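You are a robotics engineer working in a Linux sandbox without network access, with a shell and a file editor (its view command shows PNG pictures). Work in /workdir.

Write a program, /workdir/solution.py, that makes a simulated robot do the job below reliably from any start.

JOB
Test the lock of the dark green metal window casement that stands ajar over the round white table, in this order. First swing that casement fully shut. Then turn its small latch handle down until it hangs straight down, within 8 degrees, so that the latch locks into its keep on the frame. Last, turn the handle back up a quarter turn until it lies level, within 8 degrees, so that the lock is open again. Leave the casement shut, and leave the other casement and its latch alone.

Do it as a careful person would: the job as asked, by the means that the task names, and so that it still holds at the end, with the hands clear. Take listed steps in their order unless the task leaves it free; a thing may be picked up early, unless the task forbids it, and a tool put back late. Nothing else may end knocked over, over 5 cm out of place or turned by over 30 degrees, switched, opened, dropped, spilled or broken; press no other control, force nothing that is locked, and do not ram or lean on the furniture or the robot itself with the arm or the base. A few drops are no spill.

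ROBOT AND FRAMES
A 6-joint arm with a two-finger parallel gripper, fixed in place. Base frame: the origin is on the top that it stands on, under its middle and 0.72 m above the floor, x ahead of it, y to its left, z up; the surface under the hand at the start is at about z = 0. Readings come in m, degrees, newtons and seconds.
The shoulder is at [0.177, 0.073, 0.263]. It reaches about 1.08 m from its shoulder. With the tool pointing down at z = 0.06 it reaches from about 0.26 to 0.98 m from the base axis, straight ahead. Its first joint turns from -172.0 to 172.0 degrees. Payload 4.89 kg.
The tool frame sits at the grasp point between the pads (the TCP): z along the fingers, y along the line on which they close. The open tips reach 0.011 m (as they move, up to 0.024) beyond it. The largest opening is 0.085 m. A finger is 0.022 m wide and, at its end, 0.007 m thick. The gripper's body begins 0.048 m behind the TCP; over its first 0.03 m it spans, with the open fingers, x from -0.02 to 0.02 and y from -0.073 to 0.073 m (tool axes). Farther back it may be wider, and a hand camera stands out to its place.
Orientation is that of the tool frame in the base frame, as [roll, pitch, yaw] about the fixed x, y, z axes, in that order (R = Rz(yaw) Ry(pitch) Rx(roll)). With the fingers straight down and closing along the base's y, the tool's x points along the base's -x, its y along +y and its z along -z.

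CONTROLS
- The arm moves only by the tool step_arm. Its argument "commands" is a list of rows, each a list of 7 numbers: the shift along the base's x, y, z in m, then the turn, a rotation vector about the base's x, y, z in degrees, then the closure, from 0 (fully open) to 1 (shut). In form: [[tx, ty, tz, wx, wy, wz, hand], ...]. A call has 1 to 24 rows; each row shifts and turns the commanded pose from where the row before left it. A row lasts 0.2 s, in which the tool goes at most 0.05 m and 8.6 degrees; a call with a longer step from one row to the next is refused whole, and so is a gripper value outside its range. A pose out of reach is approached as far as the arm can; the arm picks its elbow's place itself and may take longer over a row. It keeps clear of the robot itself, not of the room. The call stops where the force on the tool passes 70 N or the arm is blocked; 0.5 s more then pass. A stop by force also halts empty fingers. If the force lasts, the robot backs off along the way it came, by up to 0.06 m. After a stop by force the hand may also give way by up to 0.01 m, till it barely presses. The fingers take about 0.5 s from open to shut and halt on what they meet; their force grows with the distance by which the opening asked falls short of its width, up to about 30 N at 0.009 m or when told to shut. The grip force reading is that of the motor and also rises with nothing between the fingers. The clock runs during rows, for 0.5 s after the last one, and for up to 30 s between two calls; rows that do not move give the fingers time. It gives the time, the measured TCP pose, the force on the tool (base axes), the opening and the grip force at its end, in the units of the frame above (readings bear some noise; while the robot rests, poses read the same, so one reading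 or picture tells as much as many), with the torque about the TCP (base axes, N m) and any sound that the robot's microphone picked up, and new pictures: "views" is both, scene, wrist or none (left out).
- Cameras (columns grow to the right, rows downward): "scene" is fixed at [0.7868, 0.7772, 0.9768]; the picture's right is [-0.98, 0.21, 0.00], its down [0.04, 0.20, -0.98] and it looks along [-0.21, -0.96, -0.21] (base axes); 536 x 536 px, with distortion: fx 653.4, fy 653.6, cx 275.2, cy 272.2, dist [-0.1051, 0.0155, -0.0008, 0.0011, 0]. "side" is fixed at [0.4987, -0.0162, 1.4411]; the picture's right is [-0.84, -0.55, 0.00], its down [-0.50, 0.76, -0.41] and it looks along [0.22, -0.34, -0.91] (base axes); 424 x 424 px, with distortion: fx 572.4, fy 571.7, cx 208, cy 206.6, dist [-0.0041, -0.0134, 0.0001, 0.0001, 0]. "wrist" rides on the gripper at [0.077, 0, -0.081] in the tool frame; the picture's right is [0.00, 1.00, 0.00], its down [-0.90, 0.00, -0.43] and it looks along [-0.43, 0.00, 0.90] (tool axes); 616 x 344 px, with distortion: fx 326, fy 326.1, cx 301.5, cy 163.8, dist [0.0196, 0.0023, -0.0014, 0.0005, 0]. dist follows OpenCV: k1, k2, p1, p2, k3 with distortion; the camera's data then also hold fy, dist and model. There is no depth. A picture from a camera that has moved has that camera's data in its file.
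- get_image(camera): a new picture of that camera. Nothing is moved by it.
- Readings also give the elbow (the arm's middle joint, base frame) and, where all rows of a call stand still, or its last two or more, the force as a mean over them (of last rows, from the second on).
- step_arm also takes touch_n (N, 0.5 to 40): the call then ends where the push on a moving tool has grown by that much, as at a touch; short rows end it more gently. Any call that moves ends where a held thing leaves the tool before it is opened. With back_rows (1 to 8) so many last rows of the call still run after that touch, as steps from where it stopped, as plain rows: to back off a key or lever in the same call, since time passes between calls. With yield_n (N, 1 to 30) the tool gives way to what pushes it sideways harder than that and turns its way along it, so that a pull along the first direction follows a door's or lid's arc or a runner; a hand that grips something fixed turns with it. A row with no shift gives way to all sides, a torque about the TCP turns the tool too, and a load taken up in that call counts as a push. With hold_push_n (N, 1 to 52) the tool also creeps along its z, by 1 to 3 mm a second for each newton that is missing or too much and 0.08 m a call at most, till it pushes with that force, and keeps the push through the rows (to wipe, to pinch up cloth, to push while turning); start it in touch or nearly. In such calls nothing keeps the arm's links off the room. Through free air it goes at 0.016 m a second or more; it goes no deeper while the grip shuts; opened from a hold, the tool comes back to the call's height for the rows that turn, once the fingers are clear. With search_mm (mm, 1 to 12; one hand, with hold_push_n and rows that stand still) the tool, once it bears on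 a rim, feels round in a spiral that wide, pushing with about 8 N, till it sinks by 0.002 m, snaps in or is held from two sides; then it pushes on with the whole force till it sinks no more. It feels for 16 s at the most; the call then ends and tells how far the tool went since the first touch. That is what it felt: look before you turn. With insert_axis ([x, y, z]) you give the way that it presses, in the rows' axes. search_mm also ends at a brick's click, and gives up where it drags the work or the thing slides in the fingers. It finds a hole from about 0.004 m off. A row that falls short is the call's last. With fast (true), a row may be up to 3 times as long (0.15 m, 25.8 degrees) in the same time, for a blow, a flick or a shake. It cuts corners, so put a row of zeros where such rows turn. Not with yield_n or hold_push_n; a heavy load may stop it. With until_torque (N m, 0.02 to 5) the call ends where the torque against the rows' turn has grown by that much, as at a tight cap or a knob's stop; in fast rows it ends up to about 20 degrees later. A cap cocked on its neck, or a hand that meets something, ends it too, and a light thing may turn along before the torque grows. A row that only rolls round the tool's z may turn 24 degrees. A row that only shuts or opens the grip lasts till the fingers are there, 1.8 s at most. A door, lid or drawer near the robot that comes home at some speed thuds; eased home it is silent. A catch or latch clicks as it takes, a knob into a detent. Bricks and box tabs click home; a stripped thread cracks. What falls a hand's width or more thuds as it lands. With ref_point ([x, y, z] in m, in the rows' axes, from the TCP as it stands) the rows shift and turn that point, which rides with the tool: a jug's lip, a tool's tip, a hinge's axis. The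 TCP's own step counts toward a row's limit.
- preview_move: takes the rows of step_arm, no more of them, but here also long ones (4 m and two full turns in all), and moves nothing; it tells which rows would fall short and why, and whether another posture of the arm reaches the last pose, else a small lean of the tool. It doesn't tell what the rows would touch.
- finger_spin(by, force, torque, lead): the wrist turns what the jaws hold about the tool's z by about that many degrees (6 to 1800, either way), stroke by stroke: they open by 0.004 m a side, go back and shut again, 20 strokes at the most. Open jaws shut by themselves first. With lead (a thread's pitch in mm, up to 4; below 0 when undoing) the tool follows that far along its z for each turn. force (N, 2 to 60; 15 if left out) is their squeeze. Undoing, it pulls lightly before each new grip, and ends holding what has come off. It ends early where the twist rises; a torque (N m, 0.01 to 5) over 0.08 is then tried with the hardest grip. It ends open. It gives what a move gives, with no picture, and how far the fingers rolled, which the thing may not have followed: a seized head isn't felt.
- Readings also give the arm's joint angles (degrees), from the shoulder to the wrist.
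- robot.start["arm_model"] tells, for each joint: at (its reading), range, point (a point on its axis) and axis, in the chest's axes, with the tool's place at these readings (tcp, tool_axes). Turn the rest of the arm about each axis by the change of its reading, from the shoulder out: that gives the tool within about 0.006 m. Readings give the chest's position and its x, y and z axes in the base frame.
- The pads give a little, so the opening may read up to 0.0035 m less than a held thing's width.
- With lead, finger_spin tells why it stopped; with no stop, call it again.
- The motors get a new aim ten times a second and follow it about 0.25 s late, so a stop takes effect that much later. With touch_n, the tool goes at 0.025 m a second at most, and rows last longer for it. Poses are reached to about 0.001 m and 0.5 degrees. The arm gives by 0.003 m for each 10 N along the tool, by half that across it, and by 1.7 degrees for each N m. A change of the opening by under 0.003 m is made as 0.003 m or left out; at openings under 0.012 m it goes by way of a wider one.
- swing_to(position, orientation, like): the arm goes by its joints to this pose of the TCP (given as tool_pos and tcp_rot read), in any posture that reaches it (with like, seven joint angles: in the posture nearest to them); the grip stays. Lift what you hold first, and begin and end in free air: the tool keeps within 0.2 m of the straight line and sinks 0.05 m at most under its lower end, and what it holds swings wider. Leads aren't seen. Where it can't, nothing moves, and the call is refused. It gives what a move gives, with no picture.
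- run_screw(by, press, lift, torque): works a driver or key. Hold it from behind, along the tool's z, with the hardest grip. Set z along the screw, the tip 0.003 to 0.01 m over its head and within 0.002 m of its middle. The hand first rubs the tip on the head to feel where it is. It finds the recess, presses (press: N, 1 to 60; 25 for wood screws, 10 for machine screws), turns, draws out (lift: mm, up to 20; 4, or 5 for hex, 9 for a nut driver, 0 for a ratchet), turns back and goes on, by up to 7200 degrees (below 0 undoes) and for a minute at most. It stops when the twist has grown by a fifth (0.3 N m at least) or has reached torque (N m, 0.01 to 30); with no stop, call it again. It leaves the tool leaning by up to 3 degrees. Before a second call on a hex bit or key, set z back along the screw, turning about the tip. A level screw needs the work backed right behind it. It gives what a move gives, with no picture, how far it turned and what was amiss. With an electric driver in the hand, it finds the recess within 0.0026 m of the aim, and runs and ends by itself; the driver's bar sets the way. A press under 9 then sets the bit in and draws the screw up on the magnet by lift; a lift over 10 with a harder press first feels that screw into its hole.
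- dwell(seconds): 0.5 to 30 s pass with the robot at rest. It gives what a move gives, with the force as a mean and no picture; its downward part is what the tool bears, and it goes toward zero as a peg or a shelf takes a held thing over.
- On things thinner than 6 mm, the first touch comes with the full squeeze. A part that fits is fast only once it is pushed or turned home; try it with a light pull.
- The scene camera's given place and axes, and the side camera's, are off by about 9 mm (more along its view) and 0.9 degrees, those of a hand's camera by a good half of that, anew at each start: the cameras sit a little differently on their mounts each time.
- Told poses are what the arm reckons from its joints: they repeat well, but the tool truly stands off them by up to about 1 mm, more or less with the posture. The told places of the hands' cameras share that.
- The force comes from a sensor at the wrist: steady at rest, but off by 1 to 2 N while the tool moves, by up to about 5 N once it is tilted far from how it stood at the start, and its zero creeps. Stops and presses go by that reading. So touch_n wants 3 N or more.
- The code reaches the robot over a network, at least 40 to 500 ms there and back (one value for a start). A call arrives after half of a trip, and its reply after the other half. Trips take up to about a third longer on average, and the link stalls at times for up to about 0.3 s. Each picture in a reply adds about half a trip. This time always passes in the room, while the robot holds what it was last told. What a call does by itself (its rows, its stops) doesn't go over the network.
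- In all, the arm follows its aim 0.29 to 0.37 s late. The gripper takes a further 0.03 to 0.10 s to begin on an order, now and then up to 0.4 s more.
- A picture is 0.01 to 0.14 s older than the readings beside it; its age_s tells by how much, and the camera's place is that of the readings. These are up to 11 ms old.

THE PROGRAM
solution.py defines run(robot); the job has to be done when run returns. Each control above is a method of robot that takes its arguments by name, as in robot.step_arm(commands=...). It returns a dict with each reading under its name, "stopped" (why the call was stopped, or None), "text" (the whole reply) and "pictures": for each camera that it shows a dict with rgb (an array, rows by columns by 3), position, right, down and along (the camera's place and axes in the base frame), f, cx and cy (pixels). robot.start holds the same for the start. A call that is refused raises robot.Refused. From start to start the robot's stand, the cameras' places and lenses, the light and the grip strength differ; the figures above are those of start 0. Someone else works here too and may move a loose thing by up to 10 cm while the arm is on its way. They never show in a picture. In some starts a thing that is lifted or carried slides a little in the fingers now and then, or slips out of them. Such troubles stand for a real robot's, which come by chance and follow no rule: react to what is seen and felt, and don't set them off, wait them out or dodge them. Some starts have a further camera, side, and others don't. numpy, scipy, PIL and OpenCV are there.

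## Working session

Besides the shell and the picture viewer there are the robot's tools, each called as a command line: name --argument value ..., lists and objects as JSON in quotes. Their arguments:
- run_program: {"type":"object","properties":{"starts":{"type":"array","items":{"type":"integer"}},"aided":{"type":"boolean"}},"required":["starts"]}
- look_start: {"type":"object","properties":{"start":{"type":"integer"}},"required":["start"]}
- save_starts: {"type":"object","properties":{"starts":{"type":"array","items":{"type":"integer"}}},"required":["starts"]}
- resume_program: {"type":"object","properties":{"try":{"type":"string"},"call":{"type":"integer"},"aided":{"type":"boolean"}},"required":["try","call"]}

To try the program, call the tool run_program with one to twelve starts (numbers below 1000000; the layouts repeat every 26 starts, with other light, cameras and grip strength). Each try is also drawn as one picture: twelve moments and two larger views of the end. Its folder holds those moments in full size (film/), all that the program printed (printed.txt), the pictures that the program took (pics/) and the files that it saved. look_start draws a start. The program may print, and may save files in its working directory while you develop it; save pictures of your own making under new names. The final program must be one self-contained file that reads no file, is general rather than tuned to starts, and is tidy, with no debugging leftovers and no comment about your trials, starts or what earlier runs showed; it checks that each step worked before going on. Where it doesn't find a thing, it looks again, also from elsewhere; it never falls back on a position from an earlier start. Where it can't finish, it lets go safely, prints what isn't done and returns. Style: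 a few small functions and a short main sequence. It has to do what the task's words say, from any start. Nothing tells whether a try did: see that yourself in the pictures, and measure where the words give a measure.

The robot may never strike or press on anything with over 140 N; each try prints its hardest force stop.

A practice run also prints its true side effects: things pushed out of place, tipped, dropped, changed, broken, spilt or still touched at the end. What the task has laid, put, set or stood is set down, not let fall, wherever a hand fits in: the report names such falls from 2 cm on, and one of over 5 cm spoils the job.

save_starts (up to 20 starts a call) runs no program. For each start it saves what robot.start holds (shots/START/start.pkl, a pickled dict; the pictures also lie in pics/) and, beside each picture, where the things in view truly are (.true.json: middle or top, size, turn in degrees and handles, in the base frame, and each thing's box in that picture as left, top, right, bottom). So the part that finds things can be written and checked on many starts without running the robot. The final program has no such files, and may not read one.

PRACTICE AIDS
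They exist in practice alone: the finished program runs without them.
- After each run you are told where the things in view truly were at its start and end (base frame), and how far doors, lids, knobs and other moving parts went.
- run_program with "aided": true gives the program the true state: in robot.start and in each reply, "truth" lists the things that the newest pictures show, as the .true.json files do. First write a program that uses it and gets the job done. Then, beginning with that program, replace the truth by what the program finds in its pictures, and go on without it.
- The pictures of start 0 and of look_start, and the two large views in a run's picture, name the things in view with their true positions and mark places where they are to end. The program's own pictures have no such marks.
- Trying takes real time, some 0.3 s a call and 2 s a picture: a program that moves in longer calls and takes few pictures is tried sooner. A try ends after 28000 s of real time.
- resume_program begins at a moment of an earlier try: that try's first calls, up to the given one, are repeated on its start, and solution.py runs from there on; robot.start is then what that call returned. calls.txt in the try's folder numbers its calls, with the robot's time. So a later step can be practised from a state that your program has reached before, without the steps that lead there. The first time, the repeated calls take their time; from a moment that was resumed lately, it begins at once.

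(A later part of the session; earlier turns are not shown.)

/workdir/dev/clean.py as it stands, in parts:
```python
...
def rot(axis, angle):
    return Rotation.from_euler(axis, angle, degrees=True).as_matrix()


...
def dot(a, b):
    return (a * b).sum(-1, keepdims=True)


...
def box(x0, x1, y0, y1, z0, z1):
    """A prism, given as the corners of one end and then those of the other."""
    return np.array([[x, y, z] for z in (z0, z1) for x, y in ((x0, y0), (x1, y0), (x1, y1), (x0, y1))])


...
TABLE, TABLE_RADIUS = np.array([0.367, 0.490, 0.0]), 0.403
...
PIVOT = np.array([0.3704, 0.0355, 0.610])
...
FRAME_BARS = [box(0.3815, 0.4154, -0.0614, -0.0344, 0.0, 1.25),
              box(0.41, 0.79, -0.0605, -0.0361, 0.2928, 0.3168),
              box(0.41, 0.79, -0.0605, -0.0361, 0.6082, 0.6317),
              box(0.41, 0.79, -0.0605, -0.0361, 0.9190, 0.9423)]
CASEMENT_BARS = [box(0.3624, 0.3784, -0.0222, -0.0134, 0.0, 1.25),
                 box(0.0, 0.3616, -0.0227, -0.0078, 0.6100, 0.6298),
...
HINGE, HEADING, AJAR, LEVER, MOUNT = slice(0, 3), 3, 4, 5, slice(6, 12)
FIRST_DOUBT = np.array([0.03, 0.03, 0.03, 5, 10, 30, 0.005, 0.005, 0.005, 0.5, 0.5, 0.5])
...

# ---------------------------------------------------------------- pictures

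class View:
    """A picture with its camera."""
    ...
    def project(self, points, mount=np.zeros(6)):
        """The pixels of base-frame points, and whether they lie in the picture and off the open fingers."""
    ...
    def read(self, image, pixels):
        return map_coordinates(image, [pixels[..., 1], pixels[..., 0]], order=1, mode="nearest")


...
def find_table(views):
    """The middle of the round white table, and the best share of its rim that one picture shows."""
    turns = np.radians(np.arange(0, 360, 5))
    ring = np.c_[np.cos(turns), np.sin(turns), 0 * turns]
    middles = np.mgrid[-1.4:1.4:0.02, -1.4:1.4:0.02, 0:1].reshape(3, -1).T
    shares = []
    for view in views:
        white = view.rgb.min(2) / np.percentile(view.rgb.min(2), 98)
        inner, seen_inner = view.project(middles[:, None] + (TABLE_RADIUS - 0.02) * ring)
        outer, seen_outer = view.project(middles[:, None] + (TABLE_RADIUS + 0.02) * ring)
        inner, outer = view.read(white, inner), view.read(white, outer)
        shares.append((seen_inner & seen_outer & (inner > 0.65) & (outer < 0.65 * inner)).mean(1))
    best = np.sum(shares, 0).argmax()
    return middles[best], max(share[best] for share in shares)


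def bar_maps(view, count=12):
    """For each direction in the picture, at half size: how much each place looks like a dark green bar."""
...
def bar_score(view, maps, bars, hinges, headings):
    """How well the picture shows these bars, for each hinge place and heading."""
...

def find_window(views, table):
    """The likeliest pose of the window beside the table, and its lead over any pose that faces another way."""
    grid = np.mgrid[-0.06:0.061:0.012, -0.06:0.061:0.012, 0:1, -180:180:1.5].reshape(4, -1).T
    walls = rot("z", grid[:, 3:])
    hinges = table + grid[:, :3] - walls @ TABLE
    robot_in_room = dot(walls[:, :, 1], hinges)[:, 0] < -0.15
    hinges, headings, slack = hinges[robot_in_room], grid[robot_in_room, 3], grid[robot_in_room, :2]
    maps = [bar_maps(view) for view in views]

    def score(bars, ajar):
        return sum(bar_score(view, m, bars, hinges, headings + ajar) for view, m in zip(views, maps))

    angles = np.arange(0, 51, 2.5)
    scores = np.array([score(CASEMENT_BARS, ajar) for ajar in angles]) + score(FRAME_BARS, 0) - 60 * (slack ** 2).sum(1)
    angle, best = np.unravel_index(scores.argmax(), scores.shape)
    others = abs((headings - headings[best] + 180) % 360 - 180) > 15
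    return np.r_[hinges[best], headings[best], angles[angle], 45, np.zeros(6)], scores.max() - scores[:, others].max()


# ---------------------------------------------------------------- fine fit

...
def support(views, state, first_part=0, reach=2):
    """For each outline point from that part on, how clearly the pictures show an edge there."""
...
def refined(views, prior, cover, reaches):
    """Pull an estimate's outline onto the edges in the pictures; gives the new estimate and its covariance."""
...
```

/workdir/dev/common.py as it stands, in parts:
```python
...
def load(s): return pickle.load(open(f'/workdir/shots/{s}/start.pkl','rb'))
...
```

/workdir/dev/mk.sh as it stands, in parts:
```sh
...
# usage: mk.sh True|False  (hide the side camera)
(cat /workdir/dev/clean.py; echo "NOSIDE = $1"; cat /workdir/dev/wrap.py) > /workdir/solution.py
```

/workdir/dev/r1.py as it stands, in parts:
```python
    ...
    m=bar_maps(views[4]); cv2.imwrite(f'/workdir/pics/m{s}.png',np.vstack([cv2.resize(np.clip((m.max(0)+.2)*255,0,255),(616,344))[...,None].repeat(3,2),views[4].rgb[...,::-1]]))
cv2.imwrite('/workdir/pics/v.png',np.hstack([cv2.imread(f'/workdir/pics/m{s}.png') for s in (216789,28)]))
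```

run_program --starts '[41,32,28,1004,21,40,15,7,16,5,50007,19]' --aided true

```text
start 41: the program ran to its end; ended at 32 s after 13 calls; force stops 0; side effects: none; picture: runs/010_start41/film.png
truly, at the start (base frame, m): near window casement middle [0.609, -0.347, 0.629], turned to 19.8 degrees (shut 0.0, open 50.0); near window latch middle [0.751, -0.252, 0.599], turned to 60.0 degrees (shut 0.0, open 90.0)
truly, at the end (base frame, m): near window casement middle [0.609, -0.347, 0.629], turned to 19.8 degrees (shut 0.0, open 50.0); near window latch middle [0.751, -0.252, 0.599], turned to 60.0 degrees (shut 0.0, open 90.0)
truly, parts that move: near window casement turns from 0 (shut) to 50 (open) degrees: 19.8 at the start, 19.8 to 19.8 on the way, 19.8 at the end; near window latch turns from 0 (shut) to 90 (open) degrees: 60 at the start, 60 to 60 on the way, 60 at the end
[ 0.2  9.4  0.  13.1 22.7 90.2  0.1] 4.8
[54.9  9.8  0.  12.3 22.2 89.9  0. ] 8.4
[-15.7 -24.1   0.  129.2 195.3 104.2  89.9] 22.6
[ -1.7   1.7   0.   78.6 135.7 129.2  92.2] 26.2
[ -5.6  21.1   0.  111.  248.2 126.9 126.2] 31.9

start 32: the program ran to its end; ended at 33 s after 13 calls; force stops 0; side effects: none; picture: runs/010_start32/film.png
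truly, at the start (base frame, m): near window casement middle [0.609, -0.347, 0.629], turned to 19.8 degrees (shut 0.0, open 50.0); near window latch middle [0.751, -0.252, 0.599], turned to 60.0 degrees (shut 0.0, open 90.0)
truly, at the end (base frame, m): near window casement middle [0.609, -0.347, 0.629], turned to 19.8 degrees (shut 0.0, open 50.0); near window latch middle [0.751, -0.252, 0.599], turned to 60.0 degrees (shut 0.0, open 90.0)
truly, parts that move: near window casement turns from 0 (shut) to 50 (open) degrees: 19.8 at the start, 19.8 to 19.8 on the way, 19.8 at the end; near window latch turns from 0 (shut) to 90 (open) degrees: 60 at the start, 60 to 60 on the way, 60 at the end
[ 0.2  9.9  0.  12.3 22.2 90.2  0.2] 3.8
[54.7  9.8  0.  12.3 22.1 89.8 -0.4] 7.7
[-16.9 -23.2   0.  128.4 194.9 105.   90. ] 22.3
[ -3.4   2.3   0.   78.  135.8 129.   92.1] 26.1
[ -7.4  21.7   0.  110.1 248.1 126.6 125.7] 32.2

start 28: the program ran to its end; ended at 28 s after 13 calls; force stops 0; side effects: none; picture: runs/010_start28/film.png
truly, at the start (base frame, m): near window casement middle [0.747, 0.115, 0.629], turned to 19.8 degrees (shut 0.0, open 50.0); near window latch middle [0.78, 0.282, 0.599], turned to 60.0 degrees (shut 0.0, open 90.0)
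truly, at the end (base frame, m): near window casement middle [0.747, 0.115, 0.629], turned to 19.8 degrees (shut 0.0, open 50.0); near window latch middle [0.78, 0.282, 0.599], turned to 60.0 degrees (shut 0.0, open 90.0)
truly, parts that move: near window casement turns from 0 (shut) to 50 (open) degrees: 19.8 at the start, 19.8 to 19.8 on the way, 19.8 at the end; near window latch turns from 0 (shut) to 90 (open) degrees: 60 at the start, 60 to 60 on the way, 60 at the end
[ 0.1  9.7  0.  12.6 22.4 90.1  0.1] 3.2
[55.  10.1  0.  11.8 21.9 90.   0. ] 6.6
[ 33.9 -19.8   0.  126.7 197.  114.7  90.1] 18.3
[ 42.2   3.8   0.   75.7 132.  132.7  96.1] 21.9
[ 39.   23.3   0.  107.3 248.4 131.5 122.9] 27.7

start 1004: the program ran to its end; ended at 28 s after 13 calls; force stops 0; side effects: none; picture: runs/010_start1004/film.png
truly, at the start (base frame, m): near window casement middle [0.711, 0.15, 0.629], turned to 19.8 degrees (shut 0.0, open 50.0); near window latch middle [0.744, 0.317, 0.599], turned to 60.0 degrees (shut 0.0, open 90.0)
truly, at the end (base frame, m): near window casement middle [0.711, 0.15, 0.629], turned to 19.8 degrees (shut 0.0, open 50.0); near window latch middle [0.744, 0.317, 0.599], turned to 60.0 degrees (shut 0.0, open 90.0)
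truly, parts that move: near window casement turns from 0 (shut) to 50 (open) degrees: 19.8 at the start, 19.8 to 19.8 on the way, 19.8 at the end; near window latch turns from 0 (shut) to 90 (open) degrees: 60 at the start, 60 to 60 on the way, 60 at the end
[ 0.1  9.6  0.  12.8 22.4 90.1  0.1] 3.0
[55.   9.4  0.  13.1 22.7 89.9  0.1] 6.5
[ 37.5 -16.6   0.  124.3 197.5 116.3  90.2] 18.4
[ 44.6   6.4   0.   73.4 132.9 132.9  95.7] 22.1
[ 41.7  25.3   0.  104.1 247.4 131.7 122.6] 27.9

start 21: the program ran to its end; ended at 26 s after 13 calls; force stops 0; side effects: none; picture: runs/010_start21/film.png
truly, at the start (base frame, m): near window casement middle [0.711, 0.15, 0.629], turned to 19.8 degrees (shut 0.0, open 50.0); near window latch middle [0.744, 0.317, 0.599], turned to 60.0 degrees (shut 0.0, open 90.0)
truly, at the end (base frame, m): near window casement middle [0.711, 0.15, 0.629], turned to 19.8 degrees (shut 0.0, open 50.0); near window latch middle [0.744, 0.317, 0.599], turned to 60.0 degrees (shut 0.0, open 90.0)
truly, parts that move: near window casement turns from 0 (shut) to 50 (open) degrees: 19.8 at the start, 19.8 to 19.8 on the way, 19.8 at the end; near window latch turns from 0 (shut) to 90 (open) degrees: 60 at the start, 60 to 60 on the way, 60 at the end
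[ 0.1  9.8  0.  12.3 22.2 90.1  0.1] 2.0
[55.1 10.3  0.  11.6 21.7 90.1  0.1] 5.2
[ 39.  -18.2   0.  125.6 197.2 116.   90. ] 16.4
[ 46.5   5.1   0.   74.6 132.4 133.3  96.2] 19.8
[ 43.3  24.3   0.  105.7 248.4 131.7 122.3] 25.5

start 40: the program ran to its end; ended at 33 s after 13 calls; force stops 0; side effects: none; picture: runs/010_start40/film.png
truly, at the start (base frame, m): near window casement middle [0.747, 0.115, 0.629], turned to 19.8 degrees (shut 0.0, open 50.0); near window latch middle [0.78, 0.282, 0.599], turned to 60.0 degrees (shut 0.0, open 90.0)
truly, at the end (base frame, m): near window casement middle [0.747, 0.115, 0.629], turned to 19.8 degrees (shut 0.0, open 50.0); near window latch middle [0.78, 0.282, 0.599], turned to 60.0 degrees (shut 0.0, open 90.0)
truly, parts that move: near window casement turns from 0 (shut) to 50 (open) degrees: 19.8 at the start, 19.8 to 19.8 on the way, 19.8 at the end; near window latch turns from 0 (shut) to 90 (open) degrees: 60 at the start, 60 to 60 on the way, 60 at the end
[ 0.1 10.2  0.  11.6 21.8 90.2  0.1] 4.7
[55.3 10.2  0.  11.7 21.9 90.2  0.3] 8.6
[ 32.2 -20.8   0.  127.1 196.5 114.6  89.5] 21.7
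[ 40.6   2.9   0.   77.1 133.2 132.5  95.8] 25.9
[ 37.4  22.4   0.  108.5 248.3 131.3 123.1] 32.1

start 15: the program ran to its end; ended at 30 s after 13 calls; force stops 0; side effects: none; picture: runs/010_start15/film.png
truly, at the start (base frame, m): near window casement middle [0.609, -0.347, 0.629], turned to 19.8 degrees (shut 0.0, open 50.0); near window latch middle [0.751, -0.252, 0.599], turned to 60.0 degrees (shut 0.0, open 90.0)
truly, at the end (base frame, m): near window casement middle [0.609, -0.347, 0.629], turned to 19.8 degrees (shut 0.0, open 50.0); near window latch middle [0.751, -0.252, 0.599], turned to 60.0 degrees (shut 0.0, open 90.0)
truly, parts that move: near window casement turns from 0 (shut) to 50 (open) degrees: 19.8 at the start, 19.8 to 19.8 on the way, 19.8 at the end; near window latch turns from 0 (shut) to 90 (open) degrees: 60 at the start, 60 to 60 on the way, 60 at the end
[-0.1  9.9  0.  12.2 22.1 89.9 -0.2] 4.1
[55.3  9.4  0.  13.3 23.  90.3  0.6] 7.6
[-12.9 -20.9   0.  127.2 196.3 106.6  89.7] 20.9
[ -0.5   3.8   0.   76.4 135.3 129.4  92.6] 24.4
[ -4.3  23.1   0.  108.1 247.5 127.1 125.3] 29.9

start 7: the program crashed; ended at 16 s after 8 calls; force stops 0; side effects: none; picture: runs/010_start7/film.png
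truly, at the start (base frame, m): near window casement middle [0.711, 0.15, 0.629], turned to 19.8 degrees (shut 0.0, open 50.0); near window latch middle [0.744, 0.317, 0.599], turned to 60.0 degrees (shut 0.0, open 90.0)
truly, at the end (base frame, m): near window casement middle [0.711, 0.15, 0.629], turned to 19.8 degrees (shut 0.0, open 50.0); near window latch middle [0.744, 0.317, 0.599], turned to 60.0 degrees (shut 0.0, open 90.0)
truly, parts that move: near window casement turns from 0 (shut) to 50 (open) degrees: 19.8 at the start, 19.8 to 19.8 on the way, 19.8 at the end; near window latch turns from 0 (shut) to 90 (open) degrees: 60 at the start, 60 to 60 on the way, 60 at the end
[ 0.1  9.8  0.  12.5 22.3 90.1  0. ] 2.7
[55.  10.   0.  11.8 21.8 90.  -0.1] 5.8
Traceback (most recent call last):
  File "solution.py", line 554, in run
    snap(arm.look(viewpoint(table + rot('z', ahead) @ eye, ahead + pan, dip, roll)))
         ~~~~~~~~^^^^^^^^^^^^^^^^^^^^^^^^^^^^^^^^^^^^^^^^^^^^^^^^^^^^^^^^^^^^^^^^^^
  File "solution.py", line 378, in look
    self.go(pose)
    ~~~~~~~^^^^^^
  File "solution.py", line 361, in go
    self.swing(self.solve(pose, self.joints()))
    ~~~~~~~~~~^^^^^^^^^^^^^^^^^^^^^^^^^^^^^^^^^
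  File "solution.py", line 358, in swing
    raise Failed(f"the arm was held up ({hitch})")
<run_path>.Failed: the arm was held up (it fell short)

start 16: the program ran to its end; ended at 31 s after 13 calls; force stops 0; side effects: none; picture: runs/010_start16/film.png
truly, at the start (base frame, m): near window casement middle [0.711, 0.15, 0.629], turned to 19.8 degrees (shut 0.0, open 50.0); near window latch middle [0.744, 0.317, 0.599], turned to 60.0 degrees (shut 0.0, open 90.0)
truly, at the end (base frame, m): near window casement middle [0.711, 0.15, 0.629], turned to 19.8 degrees (shut 0.0, open 50.0); near window latch middle [0.744, 0.317, 0.599], turned to 60.0 degrees (shut 0.0, open 90.0)
truly, parts that move: near window casement turns from 0 (shut) to 50 (open) degrees: 19.8 at the start, 19.8 to 19.8 on the way, 19.8 at the end; near window latch turns from 0 (shut) to 90 (open) degrees: 60 at the start, 60 to 60 on the way, 60 at the end
[-0.2  9.7  0.  12.5 22.2 89.9 -0.2] 1.5
[55.4 10.8  0.  10.4 21.2 90.4  0.5] 5.8
[ 33.3 -19.4   0.  126.3 196.9 114.7  90.2] 19.1
[ 41.8   4.4   0.   75.3 132.9 133.   95.6] 23.5
[ 38.4  23.7   0.  106.7 248.5 131.4 122.8] 30.1

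start 5: the program ran to its end; ended at 30 s after 13 calls; force stops 0; side effects: none; picture: runs/010_start5/film.png
truly, at the start (base frame, m): near window casement middle [0.747, 0.115, 0.629], turned to 19.8 degrees (shut 0.0, open 50.0); near window latch middle [0.78, 0.282, 0.599], turned to 60.0 degrees (shut 0.0, open 90.0)
truly, at the end (base frame, m): near window casement middle [0.747, 0.115, 0.629], turned to 19.8 degrees (shut 0.0, open 50.0); near window latch middle [0.78, 0.282, 0.599], turned to 60.0 degrees (shut 0.0, open 90.0)
truly, parts that move: near window casement turns from 0 (shut) to 50 (open) degrees: 19.8 at the start, 19.8 to 19.8 on the way, 19.8 at the end; near window latch turns from 0 (shut) to 90 (open) degrees: 60 at the start, 60 to 60 on the way, 60 at the end
[ 0.  10.3  0.  11.5 21.6 90.1  0.1] 1.3
[55.  10.2  0.  11.6 21.8 90.1 -0.1] 5.4
[ 31.2 -22.4   0.  128.1 195.8 113.9  90.1] 18.3
[ 40.3   2.1   0.   77.8 132.5 132.8  95.7] 22.4
[ 36.8  21.9   0.  109.5 249.5 130.9 123. ] 28.8

start 50007: the program ran to its end; ended at 29 s after 13 calls; force stops 0; side effects: none; picture: runs/010_start50007/film.png
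truly, at the start (base frame, m): near window casement middle [0.609, -0.347, 0.629], turned to 19.8 degrees (shut 0.0, open 50.0); near window latch middle [0.751, -0.252, 0.599], turned to 60.0 degrees (shut 0.0, open 90.0)
truly, at the end (base frame, m): near window casement middle [0.609, -0.347, 0.629], turned to 19.8 degrees (shut 0.0, open 50.0); near window latch middle [0.751, -0.252, 0.599], turned to 60.0 degrees (shut 0.0, open 90.0)
truly, parts that move: near window casement turns from 0 (shut) to 50 (open) degrees: 19.8 at the start, 19.8 to 19.8 on the way, 19.8 at the end; near window latch turns from 0 (shut) to 90 (open) degrees: 60 at the start, 60 to 60 on the way, 60 at the end
[ 0.1  9.6  0.  12.8 22.5 90.1  0.2] 2.5
[55.   9.7  0.  12.5 22.3 89.8 -0.2] 5.9
[-15.3 -26.4   0.  130.3 194.  104.   89.8] 19.6
[ -0.8  -0.2   0.   80.6 135.8 129.   92.1] 23.0
[ -4.8  19.6   0.  113.3 249.2 126.3 125.8] 28.9

start 19: the program ran to its end; ended at 28 s after 13 calls; force stops 0; side effects: none; picture: runs/010_start19/film.png
truly, at the start (base frame, m): near window casement middle [0.711, 0.15, 0.629], turned to 19.8 degrees (shut 0.0, open 50.0); near window latch middle [0.744, 0.317, 0.599], turned to 60.0 degrees (shut 0.0, open 90.0)
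truly, at the end (base frame, m): near window casement middle [0.711, 0.15, 0.629], turned to 19.8 degrees (shut 0.0, open 50.0); near window latch middle [0.744, 0.317, 0.599], turned to 60.0 degrees (shut 0.0, open 90.0)
truly, parts that move: near window casement turns from 0 (shut) to 50 (open) degrees: 19.8 at the start, 19.8 to 19.8 on the way, 19.8 at the end; near window latch turns from 0 (shut) to 90 (open) degrees: 60 at the start, 60 to 60 on the way, 60 at the end
[-0.2  9.7  0.  12.6 22.3 89.8 -0.2] 3.2
[55.1 10.6  0.  10.8 21.2 90.3  0.2] 6.8
[ 37.  -19.2   0.  126.  196.6 115.1  89.8] 18.4
[ 45.    4.5   0.   75.3 132.7 133.   96.4] 22.0
[ 42.   24.1   0.  106.  248.7 132.  122.2] 27.9
```

```bash
cd /workdir; cat runs/010_start7/calls.txt; python3 -c "
import pickle; L=pickle.load(open('runs/010_start7/log.pkl','rb')); print(L[0]['table'],L[0]['T'])"; cat dev/clean.py > solution.py; cat >> solution.py <<'E'

def run(robot):
    print(robot.start['text'])
    print(robot.dwell(seconds=1)['text'])
E
```

```text
1 2.7 s step_arm
2 2.7 s get_image
3 5.8 s step_arm
4 5.9 s get_image
5 7.0 s step_arm
6 12.4 s step_arm
7 15.3 s step_arm
8 16.4 s step_arm
[0.5022718  0.60021523 0.        ] {'h': array([ 0.614, -0.014,  0.   ]), 'yaw': 45, 'ajar': 19.8, 'lever': 60.0}
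```

resume_program --try "runs/010_start7" --call 8 --aided true

```text
start 7: the program ran to its end; ended at 18 s after 1 calls; force stops 0; side effects: none; picture: runs/011_start7/film.png
truly, at the start (base frame, m): near window casement middle [0.711, 0.15, 0.629], turned to 19.8 degrees (shut 0.0, open 50.0); near window latch middle [0.744, 0.317, 0.599], turned to 60.0 degrees (shut 0.0, open 90.0)
truly, at the end (base frame, m): near window casement middle [0.711, 0.15, 0.629], turned to 19.8 degrees (shut 0.0, open 50.0); near window latch middle [0.744, 0.317, 0.599], turned to 60.0 degrees (shut 0.0, open 90.0)
truly, parts that move: near window casement turns from 0 (shut) to 50 (open) degrees: 19.8 at the start, 19.8 to 19.8 on the way, 19.8 at the end; near window latch turns from 0 (shut) to 90 (open) degrees: 60 at the start, 60 to 60 on the way, 60 at the end
time: 16.4
tool_pos: [0.3694, 0.3544, 0.6635]
tcp_rot: [90.0, 0.2, 110.0]
wrist_force: [-4.6, -0.1, 4.4]
wrist_torque: [-0.21, 0.65, -0.19]
finger_gap: 0.0852
gripper_force: 0.1
joint angles: [45.1, -17.4, 0.0, 123.0, 195.6, 115.1, 89.8]
elbow: [-0.0351, -0.085, 0.6689]
out of reach, approached as far as the arm can: row 2 (row 2: the arm would meet the robot's body; short by 0.027 m and 3.0 degrees)
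joints allow a turn about the tool's z of: [80.0, -260.0]
chest position: [-0.0001, -0.0001, 0.263]
chest axes: [[1.0, 0.0, 0.0], [0.0, 1.0, 0.0], [0.0, 0.0, 1.0]]
time: 17.9
tool_pos: [0.3694, 0.3546, 0.6633]
tcp_rot: [90.0, 0.2, 109.9]
wrist_force: [-4.7, 0.0, 4.3]
mean force: [-4.69, 0.02, 4.36]
wrist_torque: [-0.19, 0.62, -0.21]
finger_gap: 0.0852
gripper_force: 0.1
joint angles: [45.1, -17.4, 0.0, 123.0, 195.5, 115.2, 89.8]
elbow: [-0.0351, -0.085, 0.6689]
chest position: [-0.0001, -0.0001, 0.263]
chest axes: [[1.0, 0.0, 0.0], [0.0, 1.0, 0.0], [0.0, 0.0, 1.0]]
```

```bash
cd /workdir/dev; cp clean.py ../solution.py; cat > r2.py <<'E'
import sys,os,time,pickle; sys.path.insert(0,'/workdir')
from solution import *
V=lambda e:View({'pictures':{'wrist':e['pic']}},'wrist')
L=pickle.load(open('../runs/007_start216789/log.pkl','rb')); L2=pickle.load(open('../runs/010_start21/log.pkl','rb'))
ims=[]
for e in (L[3],L[2],L2[4]):
    v=V(e); T=e['T']; 
    u,z=np.meshgrid(np.arange(0.3,1.3,.002),np.arange(1.35,-.1,-.002))
    P=np.stack([u,0*u-0.048,z],-1)@rot('z',T['yaw']).T+T['h']
    px,seen=v.project(P); im=cv2.remap(v.rgb,px[...,0].astype('f'),px[...,1].astype('f'),1)*seen[...,None]
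    im=np.clip(im*1.4,0,255).astype('u1')[...,::-1].copy()
    for k in np.arange(.3,1.3,.1): cv2.line(im,(round((k-.3)/.002),0),(round((k-.3)/.002),30),(0,255,255)); cv2.putText(im,'%.1f'%k,(round((k-.3)/.002),42),0,.35,(0,255,255))
    for k in np.arange(0,1.35,.1): cv2.line(im,(0,round((1.35-k)/.002)),(12,round((1.35-k)/.002)),(0,255,255))
    for k in (.3985,.81): cv2.line(im,(round((k-.3)/.002),300),(round((k-.3)/.002),330),(0,0,255))
    ims.append(im)
cv2.imwrite('/workdir/pics/v.png',np.hstack(ims))
E
python3 r2.py
```

```text
(no output)
```

View /workdir/pics/v.png

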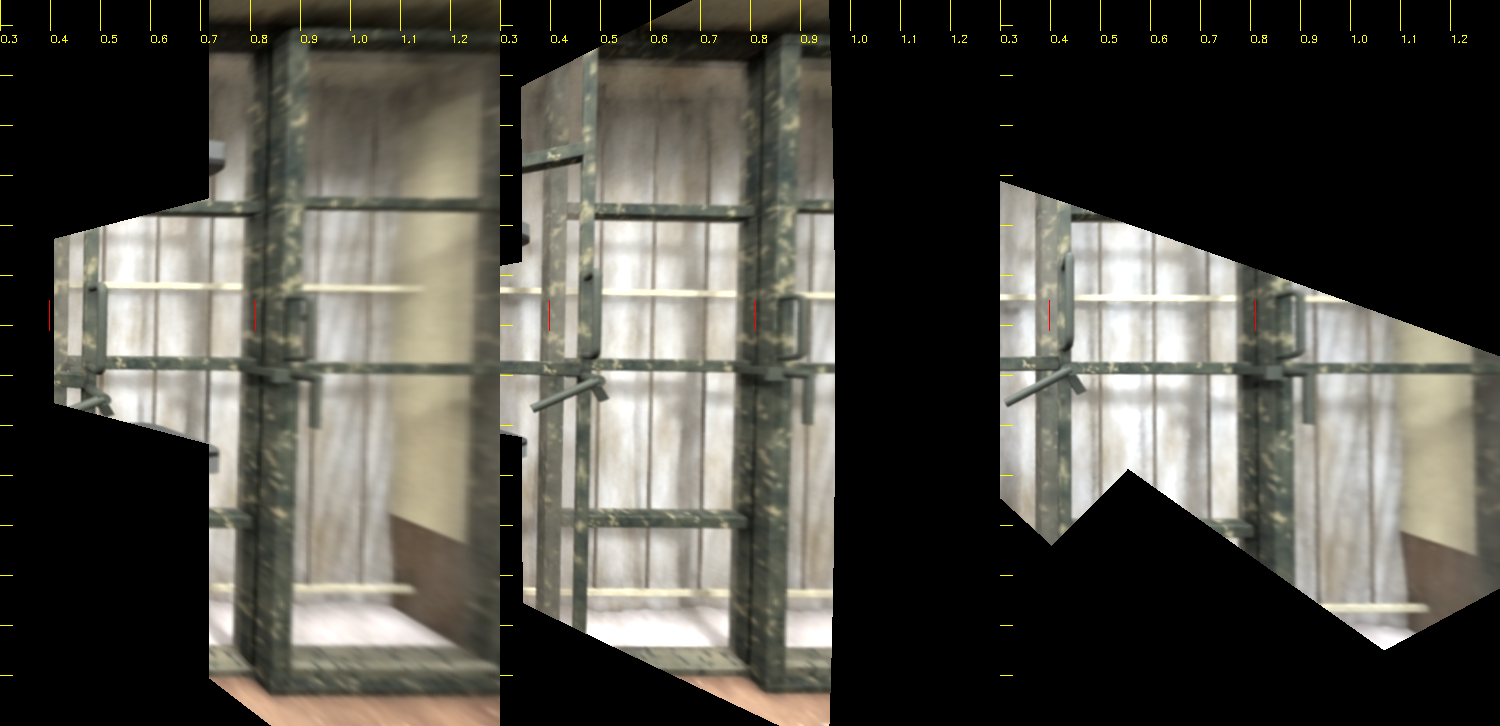

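```bash
cd /workdir; python3 - <<'E'
p='/workdir/dev/clean.py'; s=open(p).read()
s=s.replace('''CASEMENT_BARS = [''','''OTHER_BARS = [box(0.795, 0.849, -0.061, -0.013, 0.0, 1.25),
              box(0.85, 1.21, -0.023, -0.008, 0.610, 0.630),
              box(0.85, 1.21, -0.023, -0.008, 0.921, 0.940)]
CASEMENT_BARS = [''',1)
a=s.index("def find_window("); b=s.index("# ---------------------------------------------------------------- fine fit")
s=s[:a]+'''def window_guesses(views, table, count=4):
    """The likeliest poses of the window beside the table, each with another heading."""
    grid = np.mgrid[-0.06:0.061:0.012, -0.06:0.061:0.012, 0:1, -180:180:1.5].reshape(4, -1).T
    walls = rot("z", grid[:, 3:])
    hinges = table + grid[:, :3] - walls @ TABLE
    robot_in_room = dot(walls[:, :, 1], hinges)[:, 0] < -0.15
    hinges, headings, slack = hinges[robot_in_room], grid[robot_in_room, 3], grid[robot_in_room, :2]
    maps = [bar_maps(view) for view in views]

    def score(bars, ajar):
        return sum(bar_score(view, m, bars, hinges, headings + ajar) for view, m in zip(views, maps))

    angles = np.arange(0, 51, 2.5)
    scores = np.array([score(CASEMENT_BARS, ajar) for ajar in angles])
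    scores += score(FRAME_BARS + OTHER_BARS, 0) - 60 * (slack ** 2).sum(1)
    for _ in range(count):
        angle, best = np.unravel_index(scores.argmax(), scores.shape)
        yield np.r_[hinges[best], headings[best], angles[angle], 45, np.zeros(6)]
        scores[:, abs((headings - headings[best] + 180) % 360 - 180) < 4] = -np.inf


'''+s[b:]
s=s.replace('''    """The middle of the round white table, and the best share of its rim that one picture shows."""''','''    """The middle of the round white table, and by how much of a rim it leads over any other place."""''')
s=s.replace('''    shares = []
    for view in views:''','''    shares = 0
    for view in views:''')
s=s.replace('''        shares.append((seen_inner & seen_outer & (inner > 0.65) & (outer < 0.65 * inner)).mean(1))
    best = np.sum(shares, 0).argmax()
    return middles[best], max(share[best] for share in shares)
''','''        shares += (seen_inner & seen_outer & (inner > 0.65) & (outer < 0.65 * inner)).mean(1)
    best = middles[shares.argmax()]
    return best, shares.max() - shares[np.linalg.norm(middles - best, axis=1) > 0.15].max()
''')
open(p,'w').write(s)
E
cp dev/clean.py solution.py; cd dev; cat > r3.py <<'E'
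import sys,os,time,pickle,glob; sys.path.insert(0,'/workdir')
from solution import *
np.set_printoptions(precision=1,suppress=True,linewidth=200)
V=lambda e:View({'pictures':{'wrist':e['pic']}},'wrist')
for r in sorted(glob.glob('../runs/010_*'))[eval(sys.argv[1])]:
    L=pickle.load(open(r+'/log.pkl','rb')); d=pickle.load(open(r+'/start.pkl','rb')); T=L[0]['T']; tt=T['h']+rot('z',T['yaw'])@TABLE
    sv=[View(d,k) for k in ('scene','wrist')]; print(r)
    for tag,v in (('start',sv),('side',sv+[View(d,'side')]),('+0',sv+[V(L[0])]),('+55',sv+[V(L[0]),V(L[1])])):
        tab,lead=find_table(v); print('  ',tag,(tab-tt)[:2]*1000,'%.2f'%lead,end=';')
    print()
    if len(L)<5: continue
    far=[V(e) for e in L[2:5]]; t0=time.time()
    for g in window_guesses(far,L[0]['table']):
        t1=time.time(); st,cov=refined(far,g,np.diag(FIRST_DOUBT**2),(14,14,8,4,2))
        piv=st[HINGE]+rot('z',st[3]+st[4])@PIVOT; pt=T['h']+rot('z',T['yaw']+T['ajar'])@PIVOT
        print('     guess',(g[:2]-T['h'][:2])*1000,g[3]-T['yaw'],g[4],'-> head %.2f ajar %.2f'%(st[3]-T['yaw'],st[4]),1000*rot('z',-T['yaw'])@(piv-pt),'sup %.2f'%support(far,st).mean(),'%.1f %.1f'%(t1-t0,time.time()-t1)); t0=time.time()
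E
(python3 r3.py "slice(0,6)" > a.txt & python3 r3.py "slice(6,12)" > b.txt; wait); cat a.txt b.txt
```

```text
../runs/010_start1004
   start [  373. -1572.] 0.04;   side [13.  8.] 0.39;   +0 [13.  8.] 0.26;   +55 [13.  8.] 0.74;
     guess [ 9.2 -6.4] 1.5 20.0 -> head 0.02 ajar 19.79 [ 0.7 -2.1 -1.3] sup 0.90 4.3 0.3
     guess [-38.4  23.4] -3.0 15.0 -> head 0.01 ajar 19.77 [ 0.8 -2.  -1.3] sup 0.90 0.0 0.3
     guess [ 56.3 -32.5] 6.0 22.5 -> head 0.04 ajar 19.81 [ 0.7 -2.2 -1.3] sup 0.90 0.0 0.3
     guess [-74.5  68.9] -7.5 7.5 -> head -0.00 ajar 19.74 [ 0.8 -2.  -1.5] sup 0.87 0.0 0.3
../runs/010_start15
   start [-11.   4.] 0.17;   side [-11.   4.] 0.39;   +0 [9. 4.] 0.58;   +55 [9. 4.] 0.71;
     guess [  1.5 -28.2] 1.5 20.0 -> head 0.22 ajar 19.85 [-0.2 -0.5  0.3] sup 0.89 4.9 0.2
     guess [-12.6  49.1] -3.0 12.5 -> head 0.18 ajar 19.87 [-0.1 -0.2  0.3] sup 0.86 0.0 0.2
     guess [ 17.8 -78.5] 6.0 25.0 -> head 0.24 ajar 19.87 [-0.2 -0.6  0.3] sup 0.89 0.0 0.2
     guess [-12.3 105.3] -7.5 7.5 -> head 0.15 ajar 19.84 [-0.1 -0.   0.3] sup 0.83 0.0 0.2
../runs/010_start16
   start [ 13. -12.] 0.22;   side [ 13. -12.] 0.53;   +0 [ 13. -12.] 0.38;   +55 [ 13. -12.] 0.86;
     guess [-0.   4.1] 0.0 17.5 -> head 0.13 ajar 19.85 [ 0.1 -0.3  2.1] sup 0.91 4.7 0.3
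     guess [ 59.3 -23.2] 4.5 22.5 -> head 0.14 ajar 19.87 [ 0.  -0.4  2.1] sup 0.91 0.0 0.3
     guess [-35.8  35.1] -4.5 12.5 -> head 0.10 ajar 19.83 [ 0.2 -0.2  2.1] sup 0.91 0.0 0.3
     guess [ 81.7 -34.9] 9.0 22.5 -> head 0.15 ajar 19.89 [ 0.  -0.4  2.1] sup 0.91 0.0 0.3
../runs/010_start19
   start [ -7. -12.] 0.38;   side [-7.  8.] 0.79;   +0 [ -7. -12.] 0.68;   +55 [ -7. -12.] 1.19;
     guess [ 44.2 -13.8] 1.5 22.5 -> head 0.08 ajar 19.84 [ 0.1 -1.6  0.5] sup 0.89 4.6 0.2
     guess [-15.5  28. ] -3.0 12.5 -> head 0.06 ajar 19.81 [ 0.1 -1.6  0.5] sup 0.89 0.0 0.3
     guess [ 67.2 -27.9] 6.0 25.0 -> head 0.09 ajar 19.85 [ 0.  -1.7  0.5] sup 0.89 0.0 0.3
     guess [-51.5  61.6] -7.5 10.0 -> head 0.06 ajar 19.84 [ 0.  -1.3  0.5] sup 0.86 0.0 0.2
../runs/010_start21
   start [ -7. -12.] 0.03;   side [13.  8.] 0.39;   +0 [13.  8.] 0.25;   +55 [13.  8.] 0.64;
     guess [  7.7 -12.1] 1.5 20.0 -> head 0.02 ajar 19.82 [-0.4 -3.4  0.6] sup 0.89 4.3 0.2
     guess [-40.   29.7] -3.0 10.0 -> head 0.01 ajar 19.79 [-0.3 -3.4  0.6] sup 0.89 0.0 0.2
     guess [-88.   75.3] -7.5 5.0 -> head -0.02 ajar 19.80 [-0.3 -3.1  0.6] sup 0.84 0.0 0.2
     guess [ 42.7 -26.2] 6.0 22.5 -> head 0.03 ajar 19.83 [-0.4 -3.5  0.6] sup 0.89 0.0 0.2
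../runs/010_start28
   start [   78. -1117.] 0.00;   side [-22.   3.] 0.32;   +0 [-22.   3.] 0.25;   +55 [ -2. -17.] 0.79;
     guess [-6.6 16.7] 0.0 15.0 -> head -0.05 ajar 19.80 [-0.7 -0.1  0.6] sup 0.90 4.2 0.2
     guess [ 52.7 -22.6] 4.5 25.0 -> head -0.04 ajar 19.83 [-0.8 -0.2  0.6] sup 0.89 0.0 0.2
     guess [-42.4  47.7] -4.5 10.0 -> head -0.04 ajar 19.82 [-0.9  0.   0.5] sup 0.87 0.0 0.2
     guess [ 63.1 -22.3] 9.0 22.5 -> head -0.04 ajar 19.83 [-0.8 -0.2  0.6] sup 0.89 0.0 0.2
../runs/010_start32
   start [ 9. 24.] 0.28;   side [-11.   4.] 0.51;   +0 [ 9. 24.] 0.75;   +55 [ 9. 24.] 0.94;
     guess [ 19.2 -51. ] 1.5 22.5 -> head 0.03 ajar 19.88 [ 0.  -0.6  0.8] sup 0.91 4.4 0.2
     guess [-6.9 26.3] -3.0 15.0 -> head 0.01 ajar 19.85 [ 0.1 -0.5  0.8] sup 0.91 0.0 0.2
     guess [ 23.4 -77.3] 6.0 25.0 -> head 0.04 ajar 19.89 [ 0.  -0.6  0.8] sup 0.91 0.0 0.3
     guess [-6.6 82.5] -7.5 10.0 -> head -0.00 ajar 19.83 [ 0.1 -0.4  0.8] sup 0.87 0.0 0.2
../runs/010_start40
   start [-22. -17.] 0.03;   side [-2.  3.] 0.36;   +0 [ 18. -17.] 0.22;   +55 [-2.  3.] 0.76;
     guess [ 35.  -18.4] 3.0 20.0 -> head -0.00 ajar 19.81 [-0.5 -1.2  1.1] sup 0.90 4.9 0.3
     guess [-12.5  10.2] -1.5 15.0 -> head -0.02 ajar 19.79 [-0.4 -1.2  1.1] sup 0.90 0.0 0.3
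     guess [-48.4  42.5] -6.0 10.0 -> head -0.01 ajar 19.80 [-0.5 -1.1  1.1] sup 0.87 0.0 0.3
     guess [ 81.8 -43.2] 7.5 25.0 -> head 0.01 ajar 19.84 [-0.5 -1.3  1.1] sup 0.90 0.0 0.3
../runs/010_start41
   start [-11.   4.] 0.15;   side [-11.   4.] 0.53;   +0 [  9. -16.] 0.68;   +55 [-11.   4.] 0.85;
     guess [ 11.5 -28.8] 1.5 20.0 -> head 0.07 ajar 19.81 [-1.1  1.5  1.6] sup 0.90 4.6 0.3
     guess [-2.6 36.5] -3.0 12.5 -> head 0.05 ajar 19.78 [-1.   1.5  1.6] sup 0.90 0.0 0.2
     guess [ 27.8 -79.1] 6.0 25.0 -> head 0.08 ajar 19.82 [-1.1  1.4  1.6] sup 0.90 0.0 0.3
     guess [-14.3 104.7] -7.5 7.5 -> head 0.02 ajar 19.75 [-0.9  1.6  1.5] sup 0.86 0.0 0.2
../runs/010_start5
   start [ -2. -17.] 0.08;   side [ -2. -17.] 0.21;   +0 [-2.  3.] 0.18;   +55 [-2.  3.] 0.67;
     guess [ 17.2 -17.5] 1.5 22.5 -> head 0.02 ajar 19.77 [ 0.1 -1.2  0.1] sup 0.89 4.6 0.2
     guess [-18.5  12.3] -3.0 17.5 -> head 0.00 ajar 19.74 [ 0.2 -1.1  0.1] sup 0.89 0.0 0.2
     guess [ 52.2 -31.6] 6.0 22.5 -> head 0.04 ajar 19.79 [ 0.  -1.2  0.1] sup 0.89 0.0 0.2
     guess [-66.5  45.9] -7.5 12.5 -> head 0.00 ajar 19.73 [ 0.2 -0.8  0.1] sup 0.84 0.0 0.2
../runs/010_start50007
   start [  9. -16.] 0.38;   side [9. 4.] 0.47;   +0 [  9. -16.] 0.86;   +55 [  9. -16.] 1.01;
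     guess [  8.  -27.8] 1.5 20.0 -> head -0.07 ajar 19.89 [-1.2 -1.5  1.2] sup 0.90 4.3 0.2
     guess [-6.1 37.6] -3.0 15.0 -> head -0.09 ajar 19.89 [-1.1 -1.3  1.2] sup 0.87 0.0 0.2
     guess [-17.8 105.8] -7.5 10.0 -> head -0.10 ajar 19.88 [-1.2 -1.1  1.2] sup 0.86 0.0 0.2
     guess [ 24.3 -78. ] 6.0 25.0 -> head -0.05 ajar 19.91 [-1.2 -1.6  1.2] sup 0.90 0.0 0.2
../runs/010_start7
   start [ -7. -12.] 0.00;   side [ -7. -12.] 0.35;   +0 [13.  8.] 0.28;   +55 [13.  8.] 0.72;
```

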